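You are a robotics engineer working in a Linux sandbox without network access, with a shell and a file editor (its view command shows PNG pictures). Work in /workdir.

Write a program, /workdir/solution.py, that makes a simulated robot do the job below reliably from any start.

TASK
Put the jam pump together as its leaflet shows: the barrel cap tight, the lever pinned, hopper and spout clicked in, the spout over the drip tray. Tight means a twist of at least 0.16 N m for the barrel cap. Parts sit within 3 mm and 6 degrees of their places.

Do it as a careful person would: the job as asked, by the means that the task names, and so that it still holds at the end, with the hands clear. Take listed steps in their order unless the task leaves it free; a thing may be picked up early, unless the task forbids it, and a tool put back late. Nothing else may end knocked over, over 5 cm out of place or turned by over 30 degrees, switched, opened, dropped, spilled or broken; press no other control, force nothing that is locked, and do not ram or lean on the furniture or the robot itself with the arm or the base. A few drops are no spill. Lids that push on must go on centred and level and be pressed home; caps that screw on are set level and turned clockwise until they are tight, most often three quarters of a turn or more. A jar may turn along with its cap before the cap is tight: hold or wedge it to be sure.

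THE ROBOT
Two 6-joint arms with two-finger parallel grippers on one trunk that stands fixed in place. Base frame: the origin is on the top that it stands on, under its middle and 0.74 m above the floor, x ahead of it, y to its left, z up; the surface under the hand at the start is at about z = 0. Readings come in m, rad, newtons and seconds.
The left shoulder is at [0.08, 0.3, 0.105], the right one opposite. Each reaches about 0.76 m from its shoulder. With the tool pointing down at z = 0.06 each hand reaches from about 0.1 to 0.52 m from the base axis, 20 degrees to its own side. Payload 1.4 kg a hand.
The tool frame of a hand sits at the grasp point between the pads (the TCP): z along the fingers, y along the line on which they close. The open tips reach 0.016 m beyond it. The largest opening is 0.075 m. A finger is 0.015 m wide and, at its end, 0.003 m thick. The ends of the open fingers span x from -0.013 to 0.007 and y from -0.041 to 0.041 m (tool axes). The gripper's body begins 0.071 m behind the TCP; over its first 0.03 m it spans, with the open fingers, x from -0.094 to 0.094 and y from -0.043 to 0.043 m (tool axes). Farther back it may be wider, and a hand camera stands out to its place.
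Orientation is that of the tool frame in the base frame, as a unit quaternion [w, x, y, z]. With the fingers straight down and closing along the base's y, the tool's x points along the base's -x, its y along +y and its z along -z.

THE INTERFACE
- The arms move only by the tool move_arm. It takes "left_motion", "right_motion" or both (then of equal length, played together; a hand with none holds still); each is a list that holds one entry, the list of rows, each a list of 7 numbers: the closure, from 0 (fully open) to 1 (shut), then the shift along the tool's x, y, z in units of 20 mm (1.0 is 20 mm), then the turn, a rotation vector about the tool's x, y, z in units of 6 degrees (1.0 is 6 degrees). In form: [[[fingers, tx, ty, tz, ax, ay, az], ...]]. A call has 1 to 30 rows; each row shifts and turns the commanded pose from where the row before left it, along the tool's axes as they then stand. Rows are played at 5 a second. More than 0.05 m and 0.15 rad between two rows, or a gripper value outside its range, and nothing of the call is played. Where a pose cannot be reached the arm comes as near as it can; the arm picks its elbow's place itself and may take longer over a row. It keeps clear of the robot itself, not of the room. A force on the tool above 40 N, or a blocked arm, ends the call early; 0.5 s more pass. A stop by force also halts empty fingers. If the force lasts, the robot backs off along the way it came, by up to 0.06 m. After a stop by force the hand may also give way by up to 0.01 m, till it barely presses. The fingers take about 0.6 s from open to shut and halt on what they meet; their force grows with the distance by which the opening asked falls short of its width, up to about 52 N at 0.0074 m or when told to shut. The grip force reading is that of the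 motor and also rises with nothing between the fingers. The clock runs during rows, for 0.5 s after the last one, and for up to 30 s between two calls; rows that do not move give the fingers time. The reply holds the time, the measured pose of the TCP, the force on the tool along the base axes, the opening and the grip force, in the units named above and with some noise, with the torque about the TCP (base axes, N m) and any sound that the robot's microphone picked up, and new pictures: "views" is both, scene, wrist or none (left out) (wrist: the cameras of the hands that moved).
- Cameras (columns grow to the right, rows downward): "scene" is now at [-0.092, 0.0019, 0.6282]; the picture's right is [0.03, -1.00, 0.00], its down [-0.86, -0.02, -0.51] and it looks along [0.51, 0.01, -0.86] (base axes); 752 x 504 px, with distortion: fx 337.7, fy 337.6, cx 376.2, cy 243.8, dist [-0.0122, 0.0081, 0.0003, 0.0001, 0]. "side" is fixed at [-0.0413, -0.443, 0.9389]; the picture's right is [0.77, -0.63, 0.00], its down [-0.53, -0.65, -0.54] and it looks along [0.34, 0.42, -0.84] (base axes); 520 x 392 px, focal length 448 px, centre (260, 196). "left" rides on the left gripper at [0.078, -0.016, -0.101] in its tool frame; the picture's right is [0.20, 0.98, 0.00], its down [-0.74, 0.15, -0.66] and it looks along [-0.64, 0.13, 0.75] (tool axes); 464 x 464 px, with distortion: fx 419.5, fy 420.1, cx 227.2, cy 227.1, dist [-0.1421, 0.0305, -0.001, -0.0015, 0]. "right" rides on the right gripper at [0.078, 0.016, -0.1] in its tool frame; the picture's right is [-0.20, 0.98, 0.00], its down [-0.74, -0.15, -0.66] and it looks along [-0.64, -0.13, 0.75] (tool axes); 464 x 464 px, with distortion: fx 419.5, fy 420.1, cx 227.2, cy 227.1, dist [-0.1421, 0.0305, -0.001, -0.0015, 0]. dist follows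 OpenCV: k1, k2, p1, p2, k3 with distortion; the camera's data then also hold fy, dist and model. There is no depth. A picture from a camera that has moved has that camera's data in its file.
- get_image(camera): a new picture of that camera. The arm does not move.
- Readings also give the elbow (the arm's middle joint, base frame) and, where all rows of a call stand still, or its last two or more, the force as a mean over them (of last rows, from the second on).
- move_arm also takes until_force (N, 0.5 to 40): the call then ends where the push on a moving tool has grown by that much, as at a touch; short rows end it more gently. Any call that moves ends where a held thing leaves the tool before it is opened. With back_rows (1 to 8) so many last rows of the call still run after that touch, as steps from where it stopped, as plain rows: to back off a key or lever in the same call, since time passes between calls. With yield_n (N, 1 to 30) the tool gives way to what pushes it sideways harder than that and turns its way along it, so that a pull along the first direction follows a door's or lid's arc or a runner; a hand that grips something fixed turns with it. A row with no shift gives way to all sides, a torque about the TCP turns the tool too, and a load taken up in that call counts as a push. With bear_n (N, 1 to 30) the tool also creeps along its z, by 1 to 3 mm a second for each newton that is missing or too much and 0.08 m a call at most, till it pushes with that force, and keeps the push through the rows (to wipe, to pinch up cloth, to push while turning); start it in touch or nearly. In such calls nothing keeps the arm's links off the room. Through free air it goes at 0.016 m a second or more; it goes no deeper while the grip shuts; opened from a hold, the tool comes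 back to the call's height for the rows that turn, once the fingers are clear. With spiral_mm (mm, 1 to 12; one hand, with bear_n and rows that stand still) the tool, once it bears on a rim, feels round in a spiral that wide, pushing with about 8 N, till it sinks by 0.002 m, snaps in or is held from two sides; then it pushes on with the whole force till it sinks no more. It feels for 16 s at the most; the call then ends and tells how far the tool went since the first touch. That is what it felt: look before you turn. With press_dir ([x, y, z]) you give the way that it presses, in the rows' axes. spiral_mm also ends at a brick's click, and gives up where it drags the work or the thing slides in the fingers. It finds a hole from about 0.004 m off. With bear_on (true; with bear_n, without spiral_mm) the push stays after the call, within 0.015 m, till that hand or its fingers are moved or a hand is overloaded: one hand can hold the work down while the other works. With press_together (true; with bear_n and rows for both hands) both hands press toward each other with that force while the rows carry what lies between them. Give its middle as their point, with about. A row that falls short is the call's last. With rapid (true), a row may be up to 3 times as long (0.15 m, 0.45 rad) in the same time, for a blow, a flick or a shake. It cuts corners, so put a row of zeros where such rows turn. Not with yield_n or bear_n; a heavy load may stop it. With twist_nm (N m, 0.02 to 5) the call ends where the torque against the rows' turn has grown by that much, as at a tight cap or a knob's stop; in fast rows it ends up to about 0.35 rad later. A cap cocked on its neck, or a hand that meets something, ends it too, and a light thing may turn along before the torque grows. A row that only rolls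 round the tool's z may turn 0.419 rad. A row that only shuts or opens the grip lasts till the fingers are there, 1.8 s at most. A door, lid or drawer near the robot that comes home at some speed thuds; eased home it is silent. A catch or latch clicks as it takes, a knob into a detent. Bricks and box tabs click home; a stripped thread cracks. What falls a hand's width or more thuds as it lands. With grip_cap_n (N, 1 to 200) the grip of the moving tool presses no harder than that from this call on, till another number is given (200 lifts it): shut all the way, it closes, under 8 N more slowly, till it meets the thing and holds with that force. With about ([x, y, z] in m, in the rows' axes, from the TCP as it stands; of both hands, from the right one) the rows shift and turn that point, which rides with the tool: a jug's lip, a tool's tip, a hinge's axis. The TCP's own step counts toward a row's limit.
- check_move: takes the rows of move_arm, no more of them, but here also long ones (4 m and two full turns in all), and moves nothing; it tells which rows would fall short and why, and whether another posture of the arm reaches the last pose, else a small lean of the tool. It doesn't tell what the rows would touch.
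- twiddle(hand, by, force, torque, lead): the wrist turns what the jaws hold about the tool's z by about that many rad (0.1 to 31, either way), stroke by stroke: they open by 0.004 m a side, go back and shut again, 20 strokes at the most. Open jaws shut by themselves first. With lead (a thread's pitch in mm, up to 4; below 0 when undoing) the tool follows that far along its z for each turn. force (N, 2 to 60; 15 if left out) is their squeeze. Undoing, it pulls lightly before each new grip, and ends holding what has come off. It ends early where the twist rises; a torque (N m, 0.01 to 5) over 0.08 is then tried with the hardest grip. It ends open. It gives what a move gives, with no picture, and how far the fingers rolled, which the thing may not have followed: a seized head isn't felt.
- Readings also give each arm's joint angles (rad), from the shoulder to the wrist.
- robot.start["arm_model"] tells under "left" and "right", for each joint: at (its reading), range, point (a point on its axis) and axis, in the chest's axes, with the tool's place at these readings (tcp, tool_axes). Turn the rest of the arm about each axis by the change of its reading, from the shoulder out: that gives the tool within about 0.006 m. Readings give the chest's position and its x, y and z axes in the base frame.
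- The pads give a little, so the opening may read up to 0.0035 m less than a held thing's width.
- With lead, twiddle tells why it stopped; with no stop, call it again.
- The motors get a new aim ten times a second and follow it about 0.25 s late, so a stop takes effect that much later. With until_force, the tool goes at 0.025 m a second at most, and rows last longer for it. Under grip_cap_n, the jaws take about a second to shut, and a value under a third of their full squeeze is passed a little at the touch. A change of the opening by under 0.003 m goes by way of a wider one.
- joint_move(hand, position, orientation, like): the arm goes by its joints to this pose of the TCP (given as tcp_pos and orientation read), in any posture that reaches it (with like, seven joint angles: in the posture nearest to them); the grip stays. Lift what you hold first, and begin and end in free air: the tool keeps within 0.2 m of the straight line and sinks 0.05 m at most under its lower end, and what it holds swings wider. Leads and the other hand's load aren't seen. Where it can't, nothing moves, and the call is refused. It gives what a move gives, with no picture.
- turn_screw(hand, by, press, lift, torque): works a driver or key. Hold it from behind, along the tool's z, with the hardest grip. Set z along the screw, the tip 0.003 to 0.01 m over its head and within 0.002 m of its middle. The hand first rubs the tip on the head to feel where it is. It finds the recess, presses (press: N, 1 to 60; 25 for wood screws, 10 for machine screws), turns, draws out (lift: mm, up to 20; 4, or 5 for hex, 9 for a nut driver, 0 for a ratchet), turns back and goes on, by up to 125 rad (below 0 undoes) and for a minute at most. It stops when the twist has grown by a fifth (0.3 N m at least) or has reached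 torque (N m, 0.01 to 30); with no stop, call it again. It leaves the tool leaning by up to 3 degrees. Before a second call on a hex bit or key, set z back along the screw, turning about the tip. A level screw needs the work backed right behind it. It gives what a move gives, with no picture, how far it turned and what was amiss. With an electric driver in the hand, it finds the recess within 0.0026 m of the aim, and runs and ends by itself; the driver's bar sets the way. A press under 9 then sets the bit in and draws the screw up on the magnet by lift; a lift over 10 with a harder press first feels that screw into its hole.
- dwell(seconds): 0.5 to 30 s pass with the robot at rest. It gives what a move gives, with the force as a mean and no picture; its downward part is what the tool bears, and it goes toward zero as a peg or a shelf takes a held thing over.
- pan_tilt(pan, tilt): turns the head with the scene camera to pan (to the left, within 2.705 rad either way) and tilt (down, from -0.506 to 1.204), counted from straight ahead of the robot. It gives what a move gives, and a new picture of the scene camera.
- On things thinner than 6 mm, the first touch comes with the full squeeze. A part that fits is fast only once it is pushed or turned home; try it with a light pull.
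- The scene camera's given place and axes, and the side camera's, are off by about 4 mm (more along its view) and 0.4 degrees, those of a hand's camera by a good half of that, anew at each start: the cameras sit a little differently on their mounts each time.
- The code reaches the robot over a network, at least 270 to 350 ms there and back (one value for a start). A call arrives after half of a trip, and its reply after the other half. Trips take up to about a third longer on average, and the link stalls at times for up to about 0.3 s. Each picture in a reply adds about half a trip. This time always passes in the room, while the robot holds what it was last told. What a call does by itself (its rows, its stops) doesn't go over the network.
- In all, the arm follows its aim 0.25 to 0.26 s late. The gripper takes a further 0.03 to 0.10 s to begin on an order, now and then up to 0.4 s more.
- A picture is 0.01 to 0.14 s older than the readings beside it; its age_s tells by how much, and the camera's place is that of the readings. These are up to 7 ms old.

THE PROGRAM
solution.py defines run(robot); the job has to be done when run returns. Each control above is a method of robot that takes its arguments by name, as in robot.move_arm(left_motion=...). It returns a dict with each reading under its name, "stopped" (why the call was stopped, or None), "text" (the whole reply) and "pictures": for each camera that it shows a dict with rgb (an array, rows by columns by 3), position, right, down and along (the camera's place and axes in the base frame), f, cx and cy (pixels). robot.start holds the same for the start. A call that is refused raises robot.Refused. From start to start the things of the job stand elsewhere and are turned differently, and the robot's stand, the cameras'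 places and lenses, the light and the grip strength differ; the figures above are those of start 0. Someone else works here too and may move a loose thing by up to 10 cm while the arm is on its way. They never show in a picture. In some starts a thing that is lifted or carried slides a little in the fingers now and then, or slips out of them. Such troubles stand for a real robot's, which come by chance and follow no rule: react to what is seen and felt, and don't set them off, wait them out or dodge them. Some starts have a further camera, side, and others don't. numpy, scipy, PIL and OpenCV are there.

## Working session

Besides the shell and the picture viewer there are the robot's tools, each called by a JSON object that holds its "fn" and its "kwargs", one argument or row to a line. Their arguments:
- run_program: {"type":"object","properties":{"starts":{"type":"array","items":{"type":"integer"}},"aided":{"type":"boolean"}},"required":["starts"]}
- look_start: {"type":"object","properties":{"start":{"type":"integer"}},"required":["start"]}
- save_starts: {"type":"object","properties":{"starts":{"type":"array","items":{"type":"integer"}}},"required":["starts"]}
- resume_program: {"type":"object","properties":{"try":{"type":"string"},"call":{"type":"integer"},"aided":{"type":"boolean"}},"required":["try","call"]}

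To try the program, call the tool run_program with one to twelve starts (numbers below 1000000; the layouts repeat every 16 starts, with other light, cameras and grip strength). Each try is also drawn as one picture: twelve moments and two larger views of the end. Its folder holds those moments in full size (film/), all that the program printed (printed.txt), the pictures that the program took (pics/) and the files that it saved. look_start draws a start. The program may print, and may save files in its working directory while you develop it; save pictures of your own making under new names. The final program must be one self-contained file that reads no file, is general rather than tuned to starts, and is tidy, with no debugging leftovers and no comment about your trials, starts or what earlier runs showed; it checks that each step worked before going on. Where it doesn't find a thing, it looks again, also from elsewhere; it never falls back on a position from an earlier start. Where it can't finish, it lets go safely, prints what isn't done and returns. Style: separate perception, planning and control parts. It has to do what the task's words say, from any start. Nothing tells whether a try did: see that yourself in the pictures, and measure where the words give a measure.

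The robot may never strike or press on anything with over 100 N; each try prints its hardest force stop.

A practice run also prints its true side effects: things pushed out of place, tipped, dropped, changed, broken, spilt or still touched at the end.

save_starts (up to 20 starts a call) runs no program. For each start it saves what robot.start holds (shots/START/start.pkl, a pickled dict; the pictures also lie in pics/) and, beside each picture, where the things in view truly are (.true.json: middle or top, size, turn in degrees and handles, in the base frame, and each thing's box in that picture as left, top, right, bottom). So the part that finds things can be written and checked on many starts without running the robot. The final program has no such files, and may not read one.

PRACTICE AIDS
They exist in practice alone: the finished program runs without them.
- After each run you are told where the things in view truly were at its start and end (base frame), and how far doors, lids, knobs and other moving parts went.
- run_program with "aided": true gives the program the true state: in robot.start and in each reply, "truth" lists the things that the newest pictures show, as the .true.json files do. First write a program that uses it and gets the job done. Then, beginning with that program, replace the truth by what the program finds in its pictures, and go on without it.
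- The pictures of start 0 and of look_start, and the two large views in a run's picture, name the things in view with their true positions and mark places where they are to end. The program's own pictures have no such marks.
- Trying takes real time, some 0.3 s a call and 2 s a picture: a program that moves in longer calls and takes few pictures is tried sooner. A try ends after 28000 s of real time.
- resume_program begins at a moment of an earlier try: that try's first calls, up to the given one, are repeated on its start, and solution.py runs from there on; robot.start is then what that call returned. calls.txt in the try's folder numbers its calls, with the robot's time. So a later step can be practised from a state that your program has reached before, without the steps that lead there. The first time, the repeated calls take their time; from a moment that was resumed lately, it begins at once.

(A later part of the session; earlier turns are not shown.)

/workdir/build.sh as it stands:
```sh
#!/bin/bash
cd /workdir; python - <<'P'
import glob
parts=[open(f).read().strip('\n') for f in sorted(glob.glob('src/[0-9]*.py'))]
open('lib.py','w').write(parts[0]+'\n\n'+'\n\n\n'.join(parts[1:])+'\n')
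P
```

```bash
cd /workdir && cat src/36_finding.py
```

```text
# ======================================================================================
# Perception, part 4: finding things anywhere on the table by their colours and outlines
# ======================================================================================

# The logarithms of red over green and of blue over green, less those of the table's wood.
TINTS = {"red": (1.1, 0.1), "blue": (-0.8, 0.9), "gold": (0.16, -0.85), "grey": (-0.19, 0.25)}
# The score at which a sighting is as likely true as false, from afar and from close by, and how far above that it is
# sure, or worth a second look.
LIKELY = {"base": (1.15, 1.15), "lid": (1.2, 1.1), "hopper": (1.0, 0.95), "lever": (1.25, 1.1), "tray": (1.22, 1.13),
          "cap": (1.2, 1.1), "piston": (1.2, 1.1), "spout": (1.25, 0.95), "pin": (1.3, 1.25), "cage": (1.2, 1.1),
          "ball": (1.55, 1.3)}
SURE, DOUBTFUL = 0.15, -0.35
BY_SIZE = ("lid", "hopper", "lever", "tray", "cap", "piston", "spout", "pin", "cage", "ball")
WORK_AREA = np.array([(-0.42, -0.55), (0.33, 0.75)])  # round the pump
CLOSE = 0.42


def lies_flat(frame):
    return frame[2, 2] > math.cos(2 * DEG) and frame[2, 3] < 0.004


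def lying_spread(name, frame, shift, angle):
    """Covariance, in its own axes, of a thing that may have moved on the table by so many mm and degrees."""
    upright = name in ROUND_AXIS and abs(frame[2, 2]) > 0.999
    level = adjoint(pose(rotation=frame[:3, :3].T))
    rocking = spread(1.5, np.array([4.0, 4.0, 0.01 if name in ROUND_AXIS else 4.0]))
    wobble = spread(0.01, 0.001) if lies_flat(frame) else rocking
    return level @ on_table(shift, 0.01 if upright else angle) @ level.T + wobble


def propped(name, frame, solids):
    """The pose that a part takes when it is laid so on the table but partly on other things; None if it is on none."""
    points, middle = apply(frame, SHAPES[name].cloud), apply(frame, np.mean(SHAPES[name].bounds, 0))
    heights = np.arange(1, 63, 2) * MM
    probes = (points[:, None] * (1, 1, 0) + np.outer(heights, EZ)).reshape(-1, 3)
    depths = -np.min([shape.distance(apply(inv(at), probes)) for shape, at in solids], 0).reshape(len(points), -1)
    if (depths * (heights > points[:, 2:])).max() < 0.003:
        return None
    x, y, _ = (points - middle).T
    clear = points[:, 2] - ((depths > 0) * (heights + MM)).max(1)
    rest = linprog([1, 0, 0], -np.c_[np.ones(len(x)), y, -x], clear, bounds=[(0, None), (-0.5, 0.5), (-0.5, 0.5)]).x
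    return pose(middle + rest[0] * EZ, rot(np.r_[rest[1:], 0])) @ pose(-middle) @ frame


def paint(picture, shape, placed, margin=0):
    """A canvas round the shape, with the number of the patch at each pixel counted from 1, and the canvas's corner."""
    hulls = [picture.project(apply(placed, corners)) for _, corners in shape.patches]
    pixels = np.concatenate(hulls)
    corner = np.floor(pixels.min(0)).astype(int) - margin
    canvas = np.zeros((np.ceil(pixels.max(0)).astype(int) + margin + 1 - corner)[::-1], np.uint8)
    for number, hull in enumerate(hulls, 1):
        cv2.fillConvexPoly(canvas, cv2.convexHull(np.rint(8 * (hull - corner)).astype(np.int32)), number, shift=3)
    return canvas, corner


def pixels_of(canvas, corner):
    return np.argwhere(canvas)[:, ::-1] + corner


def grown(mask, size):
    return cv2.dilate(mask.astype(np.uint8), cv2.getStructuringElement(cv2.MORPH_ELLIPSE, (2 * size + 1,) * 2)) > 0


@dataclasses.dataclass
class Sighting:
    name: str
    frame: np.ndarray
    score: float
    eye: np.ndarray
    chance: float = 1.0

    @property
    def merit(self):
        return self.score - LIKELY[self.name][int(self.is_close)]

    @property
    def middle(self):
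        return apply(self.frame, np.mean(SHAPES[self.name].bounds, 0))

    @property
    def is_close(self):
        return np.linalg.norm(self.eye - self.middle) < CLOSE

    def agrees(self, other):
        return self.name == other.name and np.linalg.norm(self.middle - other.middle) < 0.02

    def twins(self, rests):
        """The poses along the same line, on each side and either way round, that a long thing may be taken for."""
        frames = [turn(EZ, yaw_of(self.frame) + flip) @ rest for rest in rests for flip in (0, math.pi)]
        middle = np.mean(SHAPES[self.name].bounds, 0)
        return [shifted(frame, (self.middle - apply(frame, middle)) * (1, 1, 0)) for frame in frames]


SCORE = operator.attrgetter("score")


class Search:
    """One picture made ready for finding things: what is known is masked, the rest is sorted by colour."""

    def __init__(self, picture, camera, area, known):
        self.whole, self.picture, self.camera, self.back = picture, copy.copy(picture), camera, inv(camera)
        self.known = []
        grid = np.moveaxis(np.mgrid[:picture.height, :picture.width][::-1], 0, -1)
        self.ground = self.at_height(grid.reshape(-1, 2), 0.0).reshape(*grid.shape[:2], 3)
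        self.on_table = ((self.ground[..., :2] > area[0]) & (self.ground[..., :2] < area[1])).all(-1)
        for shape, frame in known:
            self.cover(shape, frame)
        self.maps = self._colour_maps()

    def at_height(self, pixels, height):
        rays = self.picture.rays(pixels) @ self.camera[:3, :3].T
        return self.camera[:3, 3] + rays * (self.camera[2, 3] - height) / np.maximum(-rays[:, 2:], 1e-3)

    def cover(self, shape, frame):
        """Masks a thing whose place is known."""
        canvas = np.zeros(self.picture.blocked.shape, np.uint8)
        for _, corners in shape.patches:
            local = apply(self.back @ frame, corners)
            ends = np.concatenate([local + share * (local[:, None] - local) for share in np.linspace(0, 0.5, 6)])
            ends = ends.reshape(-1, 3)[ends.reshape(-1, 3)[:, 2] > 0.12]
            if len(ends):
                cv2.fillConvexPoly(canvas, cv2.convexHull(np.rint(self.picture.project(ends)).astype(np.int32)), 1)
        self.picture.blocked = self.picture.blocked | grown(canvas, 2)
        self.picture.forget_edges()
        self.known.append((shape, self.back @ frame))

    def _hidden(self, points, margin):
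        """For each known thing, which of the points (in the camera's axes) lie behind it."""
        return [shape.hides(apply(inv(placed), points), inv(placed)[:3, 3], margin) for shape, placed in self.known]

    @property
    def open_table(self):
        return self.on_table & ~self.picture.blocked

    def _colour_maps(self):
        """For each colour, how much each pixel has of it, judged against the wood near by."""
        red, green, blue = np.moveaxis(cv2.GaussianBlur(np.log(self.picture.rgb + np.float32(8)), (0, 0), 0.6), -1, 0)
        tint = np.dstack([red - green, blue - green, green])
        usual = self.open_table & (np.abs(tint[..., :2] - (0.21, -0.34)) < 0.2).all(-1)
        tint -= np.median(tint[usual], 0) if usual.sum() > 500 else (0.21, -0.34, 4.8)
        wood = (usual & (np.linalg.norm(tint[..., :2], axis=-1) < 0.13)).astype(np.float32)[..., None]
        tint -= cv2.GaussianBlur(tint * wood, (0, 0), 15) / (cv2.GaussianBlur(wood, (0, 0), 15)[..., None] + 0.05)
        maps = {}
        for colour, usual in TINTS.items():
            share = tint[..., :2] @ usual / np.dot(usual, usual)
            aside = np.linalg.norm(tint[..., :2] - share[..., None] * usual, axis=-1)
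            allowed = 0.04 + 0.25 * np.abs(share) * np.hypot(*usual)
            maps[colour] = np.clip((share - 0.22) / 0.33, 0, 1) * np.clip(2 - aside / allowed, 0, 1)
        maps["grey"] *= 1 - maps["blue"]
        maps["black"] = np.clip((-tint[..., 2] - 0.6) / 0.5, 0, 1) * (1 - maps["blue"]) * (1 - maps["red"])
        return {colour: np.pad(plane.astype(np.float32), MAP_BORDER) for colour, plane in maps.items()}

    def blobs(self, colours):
        """The pixels of each patch of these colours on the open table."""
        inner = (slice(MAP_BORDER, -MAP_BORDER),) * 2
        mask = (np.max([self.maps[colour][inner] for colour in colours], 0) > 0.6) & self.open_table
        labels, _ = ndimage.label(grown(mask, 2))
        return [pixels_of((labels[box] == k) & mask[box], (box[1].start, box[0].start))
                for k, box in enumerate(ndimage.find_objects(labels), 1)]

    def _colours(self, shape, placed, reach=0):
        """How well the colours agree, for each shift by up to reach pixels, and the share of the shape in view."""
        margin = max(3, int(0.005 * self.picture.focal[0] / placed[2, 3]))
        canvas, corner = paint(self.picture, shape, placed, margin)
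        outside, scores, weights = ~grown(canvas, 1), [np.full((2 * reach + 1,) * 2, 0.4)], [0.5]
        for colour in {colour for colour, _ in shape.patches} - {None}:
            mask = np.isin(canvas, [k for k, (own, _) in enumerate(shape.patches, 1) if own == colour])
            inside, round_it = (pixels_of(part, corner) for part in (mask, grown(mask, margin) & outside))
            inside, round_it = (part[self.picture.shows(part, 0)] for part in (inside, round_it))
            scores.append(slide_over(lambda _: self.maps[colour], inside, reach, 60)
                          - 1.5 * slide_over(lambda _: self.maps[colour], round_it, reach, 60))
            weights.append(math.sqrt(len(inside)))
        return np.average(scores, 0, weights), self.picture.shows(pixels_of(canvas, corner), 0).mean()

    def judge(self, name, frame, shift=3.0, angle=6.0):
        """Fits a thing near a pose on the table, and scores its edges and colours; None if too little of it shows."""
        shape, placed = SHAPES[name], self.back @ frame
        if placed[2, 3] < 0.03 or self._colours(shape, placed)[1] < 0.3:
            return None
        hidden = self._hidden(apply(placed, shape.cloud), 5 * MM)
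        others = [(*known, MM) for known, points in zip(self.known, hidden) if points.any()]
        fit = locate(self.whole, shape, placed, lying_spread(name, frame, shift, angle), others)
        if fit is None:
            return None
        points = apply(fit.placed, shape.cloud)
        shown = self.whole.shows(self.whole.project(points), 0) & ~np.any(self._hidden(points, -MM), 0)
        colours, on_wood = self._colours(shape, fit.placed)
        score = 1.4 * fit.support + 0.6 * colours.item() - max(0.0, 0.92 - shown.mean()) - 0.2 * max(0.0, 0.9 - on_wood)
        return Sighting(name, self.camera @ fit.placed, score - 0.08 * (frame[2, 2] < -0.9), self.camera[:3, 3])

    def _moved_to(self, frame, point, pixel):
        """The frame slid over the table till a point of it shows at the pixel."""
        point = apply(frame, point)
        return shifted(frame, self.at_height(pixel, point[2])[0] - point)

    def _guesses(self, name, rests):
        """Scores and poses from sliding the thing, in each of its turns, over each blob of its colour and size."""
        shape, found = SHAPES[name], []
        colour = max((colour for colour, _ in shape.patches if colour), key=lambda c: c != "grey" and c != "black")
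        corners = np.concatenate([corners for own, corners in shape.patches if own == colour])
        size = np.linalg.norm(np.ptp(corners, axis=0))
        for blob in self.blobs({colour, "black"} if name in ("lever", "hopper") else {colour}):
            centre, extent = (blob.min(0) + blob.max(0)) / 2, np.ptp(blob, axis=0).max() + 1
            scale = self.picture.focal[0] / apply(self.back, self.at_height(centre, 0.0))[0, 2]
            if not 0.12 * size < extent / scale < 2 * size + 0.1 or len(blob) < 0.004 * (size * scale) ** 2 + 3:
                continue
            reach = min(MAP_BORDER, int(max(extent / 2, 0.55 * size * scale - extent / 2)) + 3)
            for rest in rests:
                count = 1 if name in ROUND_AXIS and abs(rest[2, 2]) > 0.99 else 36 if size > 0.1 else 24
                for yaw in np.arange(count // 2 if name == "tray" else count) * 2 * math.pi / count:
                    frame = self._moved_to(turn(EZ, yaw) @ rest, corners.mean(0), centre)
                    placed = self.back @ frame
                    bonus, _ = self._colours(shape, placed, reach)
                    for score, best in best_shifts(self.picture, shape, placed, reach, count=1, bonus=bonus):
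                        pixel = self.picture.project(apply(best, corners.mean(0)))
                        found.append((score, self._moved_to(frame, corners.mean(0), pixel)))
        return sorted(found, key=lambda guess: -guess[0])

    def sightings(self, name, upset=False):
        """The likeliest poses of a thing in this picture, best first; an upset one may have toppled, or lean."""
        rests, tried = [pose()] + (TOPPLED[name] if upset else []), []
        for _, frame in self._guesses(name, rests):
            if len(tried) < 6 and all(gap(frame, other)[0] > 0.015 or gap(frame, other)[1] > 0.4 for other in tried):
                tried.append(frame)
        seen = list(filter(None, (self.judge(name, frame) for frame in tried)))
        if seen and name == "lever":
            seen += filter(None, (self.judge(name, frame) for frame in max(seen, key=SCORE).twins(rests)))
        return sorted(filter(None, map(self._propped, seen) if upset else seen), key=SCORE, reverse=True)

    def _propped(self, seen):
        """The sighting anew with the part raised, if it overlaps something that it can only lie on."""
        frame = propped(seen.name, seen.frame, [(shape, self.camera @ placed) for shape, placed in self.known])
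        if frame is None:
            return seen
        pixel = self.picture.project(apply(self.back, seen.middle))
        return self.judge(seen.name, self._moved_to(frame, np.mean(SHAPES[seen.name].bounds, 0), pixel))

    def clutter(self):
        """Boxes round whatever else lies on the open table, the higher the larger it is."""
        inner = (slice(MAP_BORDER, -MAP_BORDER),) * 2
        mask = (np.max([plane[inner] for plane in self.maps.values()], 0) > 0.6) & self.open_table
        labels, count = ndimage.label(grown(~grown(~mask, 2), 2))
        for k in range(1, count + 1):
            middle, size, angle = cv2.minAreaRect(self.ground[labels == k][:, :2].astype(np.float32) / MM)
            if min(size) > 15:
                shape = Shape()
                shape.box(-size[0] / 2, size[0] / 2, -size[1] / 2, size[1] / 2, 0, np.clip(0.4 * min(size), 12, 65))
                yield shape, flat_pose(*np.multiply(middle, MM), angle * DEG)


class Finder:
    """Finds the parts that the belief lacks, and keeps book on where they may still be."""

    def __init__(self, belief, tracker):
        self.belief, self.tracker = belief, tracker
        self.area, self.cells, self.chances = np.array([(-0.2, -0.8), (0.75, 0.8)]), None, None
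        self.leads, self.has_new_loss = [], False
        self.upset = {}  # for each part that has gone astray, the places at which it was missed

    @property
    def missing(self):
        return [name for name in BY_SIZE if name not in self.belief.parents]

    def search(self, picture):
        return Search(picture, self.belief.where(picture.camera), self.area, self._solids())

    def _adopt(self, picture, sighting):
        name, frame = sighting.name, sighting.frame
        if lies_flat(frame):
            frame = flat_pose(*frame[:2, 3], yaw_of(frame))
        self.belief.put(name, None, frame, lying_spread(name, frame, 8, 8))
        self.tracker.follow(picture, name, least_points=10, least_support=0.3)
        self.leads = [lead for lead in self.leads
                      if lead.name != name and np.linalg.norm(lead.middle - sighting.middle) > 0.02]

    def find_base(self, picture):
        """Looks for the pump's base, and for the leaflet that stands behind it; returns whether the base shows."""
        seen = self.search(picture).sightings("base")
        if not seen or seen[0].merit < SURE:
            return False
        self._adopt(picture, seen[0])
        middle = self.belief.where("base")[:2, 3]
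        self.belief.put("leaflet", None, flat_pose(*middle + (0.155, 0.03), 0), on_table(40, 3))
        self.area = middle + WORK_AREA
        cells = np.array(list(itertools.product(*(np.arange(*ends, 0.025) for ends in self.area.T), [0.008])))
        self.cells = cells[cdist(cells, [arm_root(hand) for hand in HANDS]).min(1) < 0.68]
        self._expect_near([middle], 0.35)
        return True

    def _expect_near(self, places, radius):
        self.chances = 0.01 + np.exp(-0.5 * (cdist(self.cells[:, :2], places).min(1) / radius) ** 2)

    def lose(self, name):
        """The part is no longer where it was believed to be; it may have fallen over."""
        places = self.upset.setdefault(name, [])
        if name in self.belief.parents:
            places.append(bounding_ball(name, self.belief.where(name))[0][:2])
            self.belief.forget(name)
            self._expect_near([place for each in self.missing for place in self.upset.get(each, ())], 0.1)
        self.leads, self.has_new_loss = [], True

    def may_lean(self, name, clutter):
        """Whether a part that was found anew lies close to something, or has been missed before."""
        points = apply(self.belief.where(name), SHAPES[name].cloud)
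        gaps = [shape.distance(apply(inv(frame), points)).min() for shape, frame in self._solids(name) + clutter]
        return name != "ball" and (min(gaps) < 0.012 or len(self.upset.get(name, ())) > 1)

    def check(self, picture):
        """Loses each loose part that the picture does not show where it lay."""
        for name in BY_SIZE:
            if self.belief.parents.get(name, "lost") is None and self.tracker.misses(picture, name):
                self.lose(name)

    def _convinces(self, seen):
        """One clear view is enough, or two fair ones from different places; an upset part needs a close one."""
        if not seen.is_close:
            return seen.merit > SURE and seen.name not in self.upset
        others = [lead.merit for lead in self.leads if lead.agrees(seen) and np.linalg.norm(lead.eye - seen.eye) > 0.05]
        return seen.merit > SURE or any(seen.merit + other > 0 for other in others)

    def scan(self, picture):
        """Looks for all missing parts in a picture."""
        search = self.search(picture)
        points, _ = self.targets()
        clarity = self.clarity(picture, search.camera, points)
        self.chances *= 1 - 0.9 * np.minimum(3 * clarity[:len(self.cells)], 1)
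        for lead, share in zip(self.leads, clarity[len(self.cells):]):
            lead.chance *= 1 - 0.9 * share
        for name in self.missing:
            seen = search.sightings(name, name in self.upset)
            leads = [lead for lead in self.leads if lead.name == name]
            seen += filter(None, (search.judge(name, lead.frame, 6, 10) for lead in leads[:4]))
            for each in seen if self.upset.get(name) else ():
                each.score -= np.clip(cdist([each.middle[:2]], self.upset[name]).min() - 0.15, 0, 0.15)
            seen = sorted((each for each in seen if each.merit > DOUBTFUL), key=SCORE, reverse=True)
            if seen and self._convinces(seen[0]):
                self._adopt(picture, seen[0])
                search.cover(SHAPES[name], self.belief.where(name))
                continue
            for each in seen[:2]:
                repeats = sum(lead.is_close for lead in self.leads if lead.agrees(each))
                each.chance = 30 * math.exp(6 * min(each.merit, 0.3)) * 0.15 ** repeats
                self.leads = sorted(self.leads + [each], key=SCORE, reverse=True)

    def targets(self):
        """The places where a missing part may be, and their chances."""
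        free = np.ones(len(self.cells), bool)
        for shape, frame in self._solids():
            free &= shape.distance(apply(inv(frame), self.cells)) > 0.008
        return np.vstack([self.cells] + [lead.middle for lead in self.leads]), \
            np.r_[self.chances * free, [lead.chance for lead in self.leads]]

    def _solids(self, but=None):
        things = [(SHAPES[name], self.belief.where(name)) for name in self.belief.things() if name != but]
        walls = [(SURROUNDINGS, self.belief.where("leaflet"))] if "leaflet" in self.belief.parents else []
        return [(STAND, pose())] + things + walls

    def clarity(self, picture, camera, points, but=None, margin=0.008):
        """How well, from 0 to 1, such a picture shows each point when the camera is at that pose."""
        local = apply(inv(camera), points)
        shown = (local[:, 2] > 0.1) & picture.shows(picture.project(local), 30)
        for shape, frame in self._solids(but):
            back = inv(frame)
            shown[shown] = ~shape.hides(apply(back, points[shown]), apply(back, camera[:3, 3]), margin)
        distance = np.linalg.norm(local, axis=1)
        return shown * np.minimum(0.33 * camera[2, 3] / distance ** 2, 1)

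    def focus(self):
        """The place round which a missing part is likeliest."""
        points, chances = self.targets()
        return points[(np.exp(-0.5 * (cdist(points, points) / 0.05) ** 2) @ chances * (chances > 0) + chances).argmax()]

    def give_up_on(self, place):
        self.chances[np.linalg.norm(self.cells - place, axis=1) < 0.05] *= 0.3
        for lead in self.leads:
            lead.chance *= 0.3 if np.linalg.norm(lead.middle - place) < 0.05 else 1.0

    def colour_shares(self, picture, name, frames):
        """How much of a part's bright colour shows for each pose that it may have; 1 where none is in view."""
        search, shares = Search(picture, self.belief.where(picture.camera), self.area, []), []
        patches = [patch for patch in SHAPES[name].patches if patch[0] in ("red", "blue", "gold") and name not in FAINT]
        for frame in frames:
            values = []
            for colour, corners in patches:
                inward = corners.mean(0) - corners
                points = apply(frame, np.r_[corners + 0.1 * inward, corners + 0.4 * inward])
                points = points[self.clarity(picture, search.camera, points, name, -MM) > 0]
                x, y = np.rint(picture.project(apply(search.back, points))).astype(int).T + MAP_BORDER
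                values += list(search.maps[colour][y, x])
            shares.append(np.mean(values) if len(values) > 8 else 1.0)
        return np.array(shares)

    def shows_ball(self, picture):
        """Whether the red of the ball shows in the pump's neck."""
        search = Search(picture, self.belief.where(picture.camera), self.area, [])
        top = apply(search.back @ self.belief.where("base"), np.r_[NECK, 74] * MM)
        x, y = np.rint(picture.project(top)).astype(int) + MAP_BORDER
        return (search.maps["red"][y - 12:y + 13, x - 12:x + 13] > 0.6).sum() > 40
```

```bash
cd /workdir && sed -n 300,345p src/60_job.py; cat src/50_arms.py
```

```text
class Scout:
    """Aims the head and the hands' cameras."""

    def __init__(self, hands, finder):
        self.hands, self.finder, self.link, self.belief = hands, finder, hands.link, hands.belief
        self.arms, self.planner, self.tracker, self.lenses = hands.arms, hands.planner, hands.tracker, {}

    def _park(self):
        with self._wary():
            for hand in HANDS:
                self.hands.park(hand)

    def _open(self, hand):
        """Takes empty fingers out of their camera's view."""
        if self.arms[hand].width < FULL_OPENING - MM and not self.belief.held(hand):
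            self.arms[hand].open(FULL_OPENING)

    def _head_picture(self, pan, tilt):
        picture = Picture(self.link.call("pan_tilt", pan=pan, tilt=tilt)["pictures"]["scene"], "scene camera")
        self.belief.nominal["head"] = picture.frame
        picture.blocked = arms_mask(picture, self.belief)
        return picture

    def _head_pictures(self):
        """Pictures across the table, the first of them round the pump."""
        x, y = self.belief.where("base")[:2, 3]
        return (self._head_picture(math.atan2(y, x + 0.09) + pan, tilt) for pan, tilt in HEAD_VIEWS)

    def _look(self, hand, views):
        """A picture from the first of the views to which there is a way, or None."""
        self.hands.park(OTHER[hand])
        waypoints = next(filter(None, (self.hands.route(hand, q) for q in views[:3])), None)
        if waypoints is None:
            return None
        self.arms[hand].follow(waypoints)
        self._open(hand)
        picture = self.arms[hand].look()
        picture.blocked |= arms_mask(picture, self.belief)
        self.tracker.follow(picture, "base", least_points=80)
        self.tracker.follow_all(picture, ("base",))
        return picture

    def _camera(self, hand, q):
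        return self.belief.arm(hand).tool(q) @ self.belief.local(hand + " camera")

# ======================================================================================
# Control, part 1: moving the soft arms
# ======================================================================================

ROW_SHIFT, ROW_TURN, MOST_ROWS = 0.02, 6 * DEG, 30
READING_ZERO = np.array([0, 0, 0, 0, math.pi / 2, 0])
PLAY = np.array([0.17, 0.25, 0.35, 0.2, 0.2, 0.18]) * DEG


class Trouble(Exception):
    """A move did not go as planned; the step is begun again from a fresh look."""


def joints_of(reply, hand):
    """The joint readings, made finer by the reading of the tool's pose."""
    q = np.delete(reply[hand + "_joint angles"], 2) - READING_ZERO
    frames = link_frames(hand, q)
    axes = Rotation.from_quat(np.roll(reply[hand + "_orientation"], -1)).as_matrix()
    miss = np.r_[reply[hand + "_tcp_pos"] - frames[6, :3, 3], rotvec(axes @ frames[6, :3, :3].T)]
    jacobian = arm_jacobian(hand, frames, frames[6, :3, 3])
    weighted = jacobian.T * np.repeat([15.0, 1.4], 3) ** 2
    return q + np.linalg.solve(weighted @ jacobian + np.eye(6), weighted @ miss)


def eased(count):
    """Shares of a way that start and end gently."""
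    share = np.arange(1, count + 1) / count
    return share - 0.7 * np.sin(2 * math.pi * share) / (2 * math.pi)


class Lag:
    """Learns by how much each joint stays behind its aim: a sag, and a play that depends on the direction."""

    def __init__(self):
        self.mean = np.c_[np.zeros(6), PLAY]
        self.covariance = np.array([np.diag([0.1 * DEG, 0.3 * play]) ** 2 for play in PLAY])

    def lead(self, direction):
        return self.mean[:, 0] + self.mean[:, 1] * direction

    def unload(self):
        self.mean[:, 0], self.covariance[:, 0, 1], self.covariance[:, 1, 0] = 0, 0, 0
        self.covariance[:, 0, 0] = (0.08 * DEG) ** 2

    def unsettle(self, amount):
        self.covariance[:, 0, 0] += amount ** 2

    def learn(self, direction, behind):
        for joint in np.flatnonzero(direction):
            row = np.array([1.0, direction[joint]])
            cross = self.covariance[joint] @ row
            gain = cross / (row @ cross + (0.06 * DEG) ** 2)
            self.mean[joint] += gain * np.clip(behind[joint] - row @ self.mean[joint], -DEG, DEG)
            self.covariance[joint] -= np.outer(gain, cross)
        self.mean[:, 1] = np.clip(self.mean[:, 1], 0.2 * PLAY, 2.5 * PLAY)
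        self.covariance += np.diag([0.03 * DEG, 0.01 * DEG]) ** 2


class Arm:
    """One arm: keeps track of the commanded pose and turns joint aims into rows."""

    def __init__(self, link, hand):
        self.link, self.belief, self.hand = link, link.belief, hand
        self.aim, self.closure, self.lag = self.q.copy(), 0.0, Lag()
        self.least_width = None     # while it holds something: the opening under which that is gone
        self.way_out = None         # while it is in a tight place: the shift that frees it
        self.trail = []             # the last postures on its ways

    @property
    def q(self):
        return self.belief.joints[self.hand]

    @property
    def model(self):
        return self.belief.arm(self.hand)

    @property
    def tool(self):
        return self.belief.where(self.hand)

    @property
    def width(self):
        return self.belief.openings[self.hand]

    @property
    def grips(self):
        return self.least_width is not None and self.width > self.least_width

    @property
    def twist(self):
        """The torque with which the hand turns something clockwise, seen from above."""
        return self.link.reply[self.hand + "_ft_torque"][2]

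    def _steps(self, aims):
        poses = forward(self.hand, np.array([self.aim, *aims]))
        return np.array([log6(inv(a) @ b) for a, b in zip(poses, poses[1:])])

    def play(self, aims, **options):
        """Plays one row for each aim; returns why it stopped early, or None."""
        for first in range(0, len(aims), MOST_ROWS):
            part = aims[first:first + MOST_ROWS]
            steps = self._steps(part) / np.repeat([ROW_SHIFT, ROW_TURN], 3)
            rows = [[self.closure, *map(float, step)] for step in steps]
            reply = self.link.call("move_arm", **{self.hand + "_motion": [rows]}, **options)
            stop = reply["stopped"] or ("out of reach" in reply["text"] and "out of reach")
            self.aim = (self.q if stop else part[-1]).copy()
            if self.least_width is not None and (not self.grips or "left the tool" in reply["text"]):
                self.least_width = None
                raise Trouble(f"the {self.belief.held(self.hand)} slipped out of the {self.hand} hand")
            if stop:
                return stop
        return None

    def move(self, aims):
        """Plays the aims, with further rows where they lie too far apart."""
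        steps, fine = self._steps(aims), []
        for a, b, step in zip([self.aim, *aims], aims, steps):
            count = 1 + int(max(np.linalg.norm(step[:3]) / 0.045, np.linalg.norm(step[3:]) / 0.135))
            fine += list(np.linspace(a, b, count + 1)[1:])
        stop = self.play(fine)
        if stop:
            raise Trouble(f"the {self.hand} arm was stopped: {stop}")

    def follow(self, waypoints):
        for goal in waypoints:
            self.trail = self.trail[-11:] + [self.q.copy()]
            steps = self._steps(np.linspace(self.aim, goal, 11)[1:])
            size = np.maximum(np.linalg.norm(steps[:, :3], axis=1) / 0.026, np.linalg.norm(steps[:, 3:], axis=1) / 0.08)
            start, end = self.aim, goal + self.lag.lead(0)
            self.move([start + share * (end - start) for share in eased(int(size.sum()) + 2)])
        self.lag.unsettle(0.08 * DEG)

    def anchor(self):
        """Names the aim outright, in free air; the sum of many rows drifts from it by millimetres."""
        tool = forward(self.hand, self.aim)
        with contextlib.suppress(Trouble):
            self.link.call("joint_move", hand=self.hand, position=tool[:3, 3].tolist(),
                           orientation=np.roll(Rotation.from_matrix(tool[:3, :3]).as_quat(), 1).tolist(),
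                           like=np.insert(self.aim + READING_ZERO, 2, 0).tolist())

    def _leads(self, goals):
        """Aims that take the joints through these readings in spite of their play, and each joint's last direction."""
        reached, lead, direction, aims = self.q, self.aim - self.q, np.zeros(6), []
        lead = np.clip(lead, self.lag.lead(-1), self.lag.lead(1))
        for goal in goals:
            moves = np.abs(goal - reached) > 0.045 * DEG
            direction = np.where(moves, np.sign(goal - reached), direction)
            reached, lead = np.where(moves, goal, reached), np.where(moves, self.lag.lead(direction), lead)
            aims.append(reached + lead)
        return aims, direction

    def _joints(self, tools, load=0.0):
        q = self.model.joints(np.array(tools), load)
        if joint_margin(q).min() < 0.01:
            raise Trouble(f"the {self.hand} arm does not reach")
        return q

    def glide(self, tool, step=0.008):
        """Moves the tool along a straight line to a true pose, in free air."""
        distance, angle = gap(self.tool, tool)
        shares = eased(1 + int(max(distance / step, angle / 0.04)))
        aims, direction = self._leads(self._joints([blend(self.tool, tool, share) for share in shares]))
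        before = self.q
        self.move(aims + aims[-1:])
        self.lag.learn(direction * (np.abs(self.q - before) < 6 * DEG), self.aim - self.q)

    def withdraw(self):
        """Leaves a tight place by the way out, tipping the tool outward where the arm would not reach otherwise."""
        if self.way_out is None:
            return
        tool, way, self.way_out = self.tool, self.way_out, None
        across = unit(np.cross(tool[:3, 3] - arm_root(self.hand), EZ))
        for share, angle in itertools.product((1, 0.7, 0.4), np.r_[0:50:5, -5:-25:-5] * DEG):
            end = pose(tool[:3, 3] + share * way, rot(across * angle) @ tool[:3, :3])
            q = self.model.joints(np.array([blend(tool, end, part) for part in np.linspace(0.1, 1, 10)]))
            if joint_margin(q).min() > 0.02:
                self.glide(end, 0.012)
                return

    def miss(self, tool, point, way):
        """How far a point of the tool frame is from where the pose puts it; along way that counts for little."""
        off = apply(self.tool, point) - apply(tool, point)
        return np.linalg.norm(off - 0.7 * (off @ way) * way)

    def settle(self, tool, point=np.zeros(3), way=np.zeros(3), tolerance=0.5 * MM):
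        for tries in range(5):
            if self.miss(tool, point, way) < tolerance * (1 + 0.2 * tries) and gap(self.tool, tool)[1] < 0.01:
                return
            self.glide(tool)

    def _load(self, q, point, force, torque=np.zeros(3)):
        """The joint torques that make the tool push at a point of its frame, and twist."""
        frames = self.model.frames(q)
        return arm_jacobian(self.hand, frames, apply(frames[6], point)).T @ np.r_[force, torque]

    def sweep(self, tools, point, force, **options):
        """Takes the tool through true poses, one a row, pushing all the while; returns why it stopped, or None."""
        goals = self._joints(tools)
        loads = np.array([self._load(q, point, force) for q in goals])
        aims, _ = self._leads(self._joints(tools, -loads))
        return self.play(list(aims + loads / STIFFNESS), **options)

    def bear(self, tool, point, force, torque=np.zeros(3)):
        """Aims at a pose while pushing with a force at a point of the tool frame; returns the pose that it gets to."""
        load = self._load(self.q, point, force, torque)
        goal = self._joints([tool], -load)[0]
        direction = np.sign(goal - self.q) * (np.abs(goal - self.q) > 0.045 * DEG)
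        aim = goal + self.lag.lead(direction) + load / STIFFNESS
        count = 1 + int(np.abs(aim - self.aim).max() / 0.03)
        self.move(list(np.linspace(self.aim, aim, count + 1)[1:]))
        return self.model.tool(self.q, -load)

    def relax(self):
        """Takes the strain out of the arm where it stands."""
        for _ in range(3):
            rest = self.q + self.lag.lead(0)
            if (np.abs(self.aim - rest) < 1.3 * PLAY).all():
                return
            self.move(list(np.linspace(self.aim, rest, 2 + int(np.abs(self.aim - rest).max() / 0.03))[1:]))

    def open(self, width):
        self.closure, self.least_width = float(np.clip(1 - width / FULL_OPENING, 0, 1)), None
        self.play([self.aim] * 2)
        self.lag.unload()

    def shut(self, force, width):
        """Closes the fingers; returns whether they hold something of about that width."""
        self.closure = 1.0
        self.play([self.aim] * 4, grip_cap_n=float(force))
        self.lag.unsettle(0.3 * DEG)
        if max(width - 0.0045, 0.0008) < self.width < width + 0.003:
            self.least_width = 0.45 * self.width
        return self.grips

    def look(self):
        """A picture from the hand's camera, taken at rest, with the fingers masked."""
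        self.play([self.aim], views="wrist")
        picture = Picture(self.link.reply["pictures"][self.hand], self.hand + " camera")
        picture.blocked = gripper_mask(picture, self.belief.local(picture.camera), self.width)
        return picture


class Link:
    """Passes calls on to the robot, hands the readings to the belief and listens for catches."""

    def __init__(self, robot, belief):
        self.robot, self.belief, self.catch = robot, belief, None
        self._take(robot.start)
        self.arms = {hand: Arm(self, hand) for hand in HANDS}

    def _take(self, reply):
        self.reply = reply
        for sound in re.findall(r"snap|click|pop", " ".join(re.findall(r"heard:.*", reply["text"]))):
            self.catch = "open" if sound == "pop" else "shut"
        for hand in HANDS:
            self.belief.read(hand, joints_of(reply, hand))
            self.belief.openings[hand] = reply[hand + "_width"]

    def call(self, control, **arguments):
        try:
            self._take(getattr(self.robot, control)(**arguments))
        except self.robot.Refused as refusal:
            raise Trouble(f"the robot refused a call: {refusal}") from refusal
        return self.reply
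```

```bash
cd /workdir && ls runs | tail -14; ./py dev/sum.py 024 2>/dev/null | grep -A12 -E "start139|start136" | cut -c1-260 | head -60; cat mk.sh; sed -n 1,200p dev/hooks.py | head -120
```

```text
023_start125
023_start126
024_start128
024_start129
024_start131
024_start132
024_start133
024_start134
024_start135
024_start136
024_start137
024_start139
024_start141
024_start142
== 024_start136

 45 tray: 0.96r . True [-0.1 1.1 0.5] T [1.8 1.1 0.8] tilt 0 yaw 180 
 90 ball: 0.78r True [-24. 0. 0.] T [-0.5 -1.1 0. ] tilt 110 
 117 cage: <118 lose spout [0.243, 0.027, 0.008] 90> 1.44r . True [0.6 1.4 1.6] T [ 0.5 -1.2 0.5] tilt 0 
 159 piston: 1.59r . True [0.4 0.2 0.2] T [-0.1 -0.1 0. ] tilt 0 
 205 cap: 1.55r . True [-5.8 0.3 0.5] T [-0.1 -0.1 0. ] tilt 0 
 328 lever: 0.43r/rest . 0.91r . . True [0.1 0.4 0.6] T [-0.4 -0.3 0.1] tilt 0 yaw 0 
 412 pin: 0.73r . True [-0.3 0.4 1. ] T [ 0.2 1.2 -0. ] tilt 92 yaw 94 
 458 spout: 0.77l/pinch 0.66r/meet 0.69r . True [-0.5 0.2 0.7] T [-1.1 0. 1.6] tilt 0 yaw -1 
 518 hopper: 1.58r . True [0.2 0.5 0.2] T [-0.4 -0.1 0. ] tilt 0 
 556 lid: 1.58r . True [-0.1 0.7 0.1] T [-0.5 -1.1 0.7] tilt 0 
 596 END  [
--
== 024_start139

 53 tray: 0.96r . True [-0.1 0.4 0.3] T [ 0. -0.7 0.8] tilt 0 yaw 0 
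 101 ball: 0.33l True [-24. 0. 0.] T [-0.6 -0.9 0. ] tilt 54 
 136 cage: 1.46r . True [0.5 1.5 1.7] T [ 0.4 -1. 0.5] tilt 0 
 178 piston: 1.50r . True [0.8 0.5 0.4] T [ 0.1 -0.4 0. ] tilt 0 
 224 cap: 1.60r . True [-6.2 0.1 0.5] T [-0.9 -0.3 0. ] tilt 0 
 356 lever: 1.33r/rest . 1.43r . . True [0.9 0.7 0.9] T [-1.2 0.3 0.1] tilt 0 yaw -1 
 434 pin: 0.82r . True [0.1 0.3 0.7] T [-1.8 0.4 -0. ] tilt 92 yaw 96 
 477 spout: 0.57l [491 the spout slipped out of the left hand] <492 lose spout [0.192, -0.087, 0.008] 90> 0.49r/pinch 0.49l/meet 0.37l/rest . . . . . . . . . . . {708 heard: pop} {711 heard: pop} 0.56l/rest {731 heard: pop} . 0.70r {768 heard: pop} . False [-1
 833 hopper: 1.59r . True [-0.4 0.6 0.1] T [-0.6 -0.9 0. ] tilt 0 
 867 lid: 1.52r . True [-0.6 1.2 0.1] T [ 0.4 -1. 0.7] tilt 0 
 909 END  [
#!/bin/bash
# dev build; argument: cfg dict
cd /workdir; ./build.sh; cat lib.py dev/hooks.py dev/main1.py > solution.py; echo "${1:-dict()}" > dev/cfg.txt; python -c "import solution"

# ---------------------------------------------------------------- dev only
import pickle, os, time, traceback, copy
def wrap(angle): return (angle + math.pi) % (2 * math.pi) - math.pi
np.set_printoptions(linewidth=200,suppress=True,precision=1)
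NAME={'jam pump base':'base','drip tray':'tray','valve ball':'ball','valve cage':'cage','pump piston':'piston','barrel cap':'cap','pump lever':'lever','hinge pin':'pin','filling spout':'spout','jam hopper':'hopper','hopper lid':'lid'}
def truepose(t):
    n=t['name']; yaw=t['yaw']*DEG; off=0
    if n in('jam pump base','drip tray'): yaw+=np.pi/2
    if n=='pump lever': yaw+=np.pi/2; off=(.0715,0,0)
    if n=='hinge pin': yaw+=np.pi/2; off=(0,-.0055,0)
    if n=='filling spout': yaw+=np.pi/2; off=(.0255,0,0)
    if n=='leaflet': yaw+=np.pi/2; off=(-.0965,0,0)
    return flat_pose(*t['centre'][:2],yaw)@pose(off)
class Rec:
    def __init__(s,robot,n=0): s.robot=robot; s.start=robot.start; s.Refused=robot.Refused; s.n=n; s.f=open('rec.pkl','wb'); pickle.dump((0,'start',{},robot.start),s.f); s.truth={}; s.note(robot.start)
    def note(s,r):
        for t in r.get('truth') or []: s.truth[NAME.get(t['name'],t['name'])]=t
    def __getattr__(s,k):
        def f(**a):
            if s.n>DEV.get('most',1150): log('GUARD'); raise Halt
            r=getattr(s.robot,k)(**a); s.n+=1; pickle.dump((s.n,k,a,r),s.f); s.f.flush(); s.note(r); DEV['r']=r
            extra=[l for l in r['text'].split('\n') if not l.startswith(('t:','left','right','chest','head','pictures'))]
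            if extra or r.get('stopped'): log('   TEXT',' | '.join(extra)[:160])
            return r
        return f
DEV={'log':None,'rec':None,'depth':0}
def log(*a):
    if DEV['log'] is None: DEV['log']=open('log.txt','w')
    print('%4d'%(DEV['rec'].n if DEV['rec'] else 0),*a,file=DEV['log'],flush=True)
def desc(tool,base=np.eye(4)):
    R=base[:3,:3].T@tool[:3,:3]; y=R[:,1]; az=math.atan2(-y[0],y[1]); z=rot(-EZ*az)@R[:,2]
    return '%d/%d%s'%(round(az/DEG),round(math.atan2(z[0],-z[2])/DEG),'' if abs(y[2])<.02 else '/%d'%round(math.asin(y[2])/DEG))
def p6(F): v=log6(F); return '%s %s'%(v[:3]*1000,v[3:]/DEG)
def wrapm(cls,name):
    def deco(g):
        orig=getattr(cls,name); setattr(cls,name,lambda s,*a,**k: g(orig,s,*a,**k))
    return deco
def centre(b,name):
    lo,hi=SHAPES[name].bounds; return apply(b.where(name),(-.0255,0,.0205) if name=='spout' else (lo+hi)/2)
def relerr(b,name):
    "belief minus truth of the part's middle, less the same for the base, in base axes"
    T=DEV['rec'].truth if DEV['rec'] else {}
    if name not in T or 'base' not in T or 'base' not in b.parents: return ''
    e=centre(b,name)-T[name]['centre']; return 'vs truth %s'%(b.where('base')[:3,:3].T@(e-(name!='base')*(centre(b,'base')-T['base']['centre'])*(1,1,0))*1000)
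@wrapm(Tracker,'_accept')
def _(o,s,p,name,f,*a):
    b=s.belief; e,c=b.expect(p.camera,name); r=o(s,p,name,f,*a)
    pickle.dump((DEV['rec'].n if DEV['rec'] else 0,p.camera,name,e,f and f.placed,bool(r)),DEV.setdefault('fitfile',None) or DEV.update(fitfile=open('fits.pkl','wb')) or DEV['fitfile']); DEV['fitfile'].flush()
    log('     fit',p.camera[0],name,'OK ' if r else 'BAD',f and 'sup %.2f n %d sur %.1f d %s'%(f.support,f.count,f.surprise,p6(inv(e)@f.placed)),relerr(b,name))
    return r
@wrapm(Arm,'settle')
def _(o,s,tool,point=np.zeros(3),*a,**k):
    n=DEV['rec'].n; o(s,tool,point,*a,**k); log('    settle %d calls'%(DEV['rec'].n-n),(apply(s.tool,point)-apply(tool,point))*1000,'%.2f deg'%(gap(s.tool,tool)[1]/DEG),'sag',(s.lag.mean[:,0]/DEG*10).round(),'play',(s.lag.mean[:,1]/DEG*10).round())
@wrapm(Arm,'bear')
def _(o,s,tool,point,force,*a):
    r=o(s,tool,point,force,*a); B=s.belief.where('base'); log('    bear F%.1f'%np.linalg.norm(force),'at',apply(inv(B)@r,point)*1000,'off',B[:3,:3].T@(apply(r,point)-apply(tool,point))*1000,'rot',B[:3,:3].T@r[:3,:3]@rotvec(inv(tool)@r)/DEG,'Fread',B[:3,:3].T@DEV['r'][s.hand+'_contact_force'],'w %.1f'%(s.width*1000),'Tz %.2f'%DEV['r'][s.hand+'_ft_torque'][2]); return r
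@wrapm(Arm,'shut')
def _(o,s,f,w):
    r=o(s,f,w); log('    shut w %.1f F %.1f'%(s.width*1000,DEV['r'][s.hand+'_grasp_force']),r); return r
@wrapm(Hands,'route')
def _(o,s,h,g):
    t=time.time(); r=o(s,h,g); log('    route',h,r and len(r),'%.1fs'%(time.time()-t)); return r
@wrapm(Job,'_next_move')
def _(o,s,st):
    t=time.time(); m=o(s,st); log('  MOVE',m.step.name,'%.2f'%m.rating,m.hand,m.grasp is not None and (desc(m.tool(s.belief.where(m.step.name))),m.grasp[:3,3]*1000),m.rest is not None and (m.rest[:2,3]*1000,round(yaw_of(m.rest)/DEG)),'' if m.carries else 'PINCH' if m.meeting is None else 'MEET '+p6(m.meeting),'%.1fs'%(time.time()-t)); return m
def terr(name,F):
    T=DEV['rec'].truth if DEV['rec'] else {}
    if name not in T: return ''
    lo,hi=SHAPES[name].bounds; return 'err %.0f tilt %.0f/%s'%(np.linalg.norm(apply(F,(lo+hi)/2)-T[name]['centre'])*1000,tilt_of(F)/DEG,T[name].get('tilt'))+('' if name in ROUND_AXIS else ' yaw %.0f'%(wrap(yaw_of(F)-yaw_of(truepose(T[name])))/DEG))
@wrapm(Finder,'_convinces')
def _(o,s,seen):
    r=o(s,seen); log('   sight',seen.name,'%.2f'%seen.score,'YES' if r else 'no ','close' if seen.is_close else 'far',terr(seen.name,seen.frame)); return r
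@wrapm(Finder,'scan')
def _(o,s,p):
    t=time.time(); o(s,p); log('  scan',p.camera,'missing',s.missing,'%.1fs'%(time.time()-t))
@wrapm(Finder,'focus')
def _(o,s):
    r=o(s); log('  focus',r*1000); return r
@wrapm(Finder,'lose')
def _(o,s,n):
    log('  LOSE',n,DEV['rec'].truth.get(n)); o(s,n)
@wrapm(Finder,'shows_ball')
def _(o,s,p):
    r=o(s,p); log('   ball shows',r); return r
@wrapm(Tracker,'misses')
def _(o,s,p,n):
    f=s.fit(p,n); r=o(s,p,n); log('   misses',n,r,f and 'sup %.2f n %d sur %.1f'%(f.support,f.count,f.surprise)); return r
@wrapm(Scout,'inspect')
def _(o,s,st,*a):
    r=o(s,st,*a); log('  INSPECT',st.name,r,np.array(st.misfit(s.belief.local(st.name)))*(1000,1000,1/DEG),truemis(st)); return r
@wrapm(Scout,'_seating')
def _(o,s,p,st,sl):
    r=o(s,p,st,sl); log('   seating',st.name,r is not None and '%.2f'%r,'slant %.2f'%s._slant(st,s.belief.where(p.camera)[:3,3]),np.array(st.misfit(s.belief.local(st.name)))*(1000,1000,1/DEG),relerr(s.belief,st.name)); return r
def truemis(st):
    T=DEV['rec'].truth
    if st.name not in T: return ''
    B=truepose(T['base']); lo,hi=SHAPES[st.name].bounds; t=T[st.name]
    return 'TRUE off %s tilt %s'%((apply(inv(B),t['centre'])-apply(st.home,(lo+hi)/2))*1000,t.get('tilt'))+('' if st.name in ROUND_AXIS else ' yaw %.0f'%(wrap(yaw_of(truepose(t))-yaw_of(B))/DEG))
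_oldinit=Trouble.__init__
def _tinit(s,*a): _oldinit(s,*a); log('TROUBLE',*a)
Trouble.__init__=_tinit
@wrapm(Hands,'push')
def _(o,s,h,*a):
    n=s.belief.held(h); log('   push',n,desc(s.arms[h].tool,s.belief.where('base')),'in hand',p6(s.belief.local(n)),relerr(s.belief,n)); o(s,h,*a)
@wrapm(Hands,'insert')
def _(o,s,h,st):
    r=o(s,h,st); log('   inserted',st.name,'short %.1f'%(r*1000),DEV['rec'].truth.get(st.name,{}).get('foot_top_z')); return r
@wrapm(Arm,'sweep')
def _(o,s,tools,*a,**k):
    y=s.tool; r=o(s,tools,*a,**k); log('    sweep %d rows %.0f deg'%(len(tools),gap(y,s.tool)[1]/DEG),'F',DEV['r'][s.hand+'_contact_force'],'Tz',s.twist,'z %.1f'%(s.tool[2,3]*1000)); return r
def checkpoint(J,tag):
    L=J.link; lens={h:{k:v for k,v in vars(p).items() if k not in('tone','_edge_maps','rgb')} for h,p in J.scout.lenses.items()}
    pickle.dump((DEV['rec'].n,vars(J.belief),{h:(a.aim,a.closure,a.least_width,vars(a.lag)) for h,a in L.arms.items()},[(sh.bounds,F) for sh,F in J.planner.clutter],
                 {k:getattr(J.finder,k) for k in('area','cells','chances','upset')},lens,[st.name for st in J.to_do]),open('ck_%s.pkl'%tag,'wb')); log('CHECKPOINT',tag,'cpu %.0f'%time.process_time())
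def restore(J,ck):
    vars(J.belief).update(ck[1]); vars(J.finder).update(ck[4]); J.finder.upset=dict(J.finder.upset) if isinstance(J.finder.upset,dict) else {}; J.to_do=[STEP[n] for n in ck[6]]
    for h,(aim,cl,lw,lag) in ck[2].items(): a=J.link.arms[h]; a.aim,a.closure,a.least_width=aim,cl,lw; vars(a.lag).update(lag)
    for (lo,hi),F in ck[3]: sh=Shape(); sh.box(*np.c_[lo,hi].ravel()*1000); J.planner.clutter.append((sh,F))
    for h,d in ck[5].items(): p=Picture.__new__(Picture); vars(p).update(d); J.scout.lenses[h]=p
```

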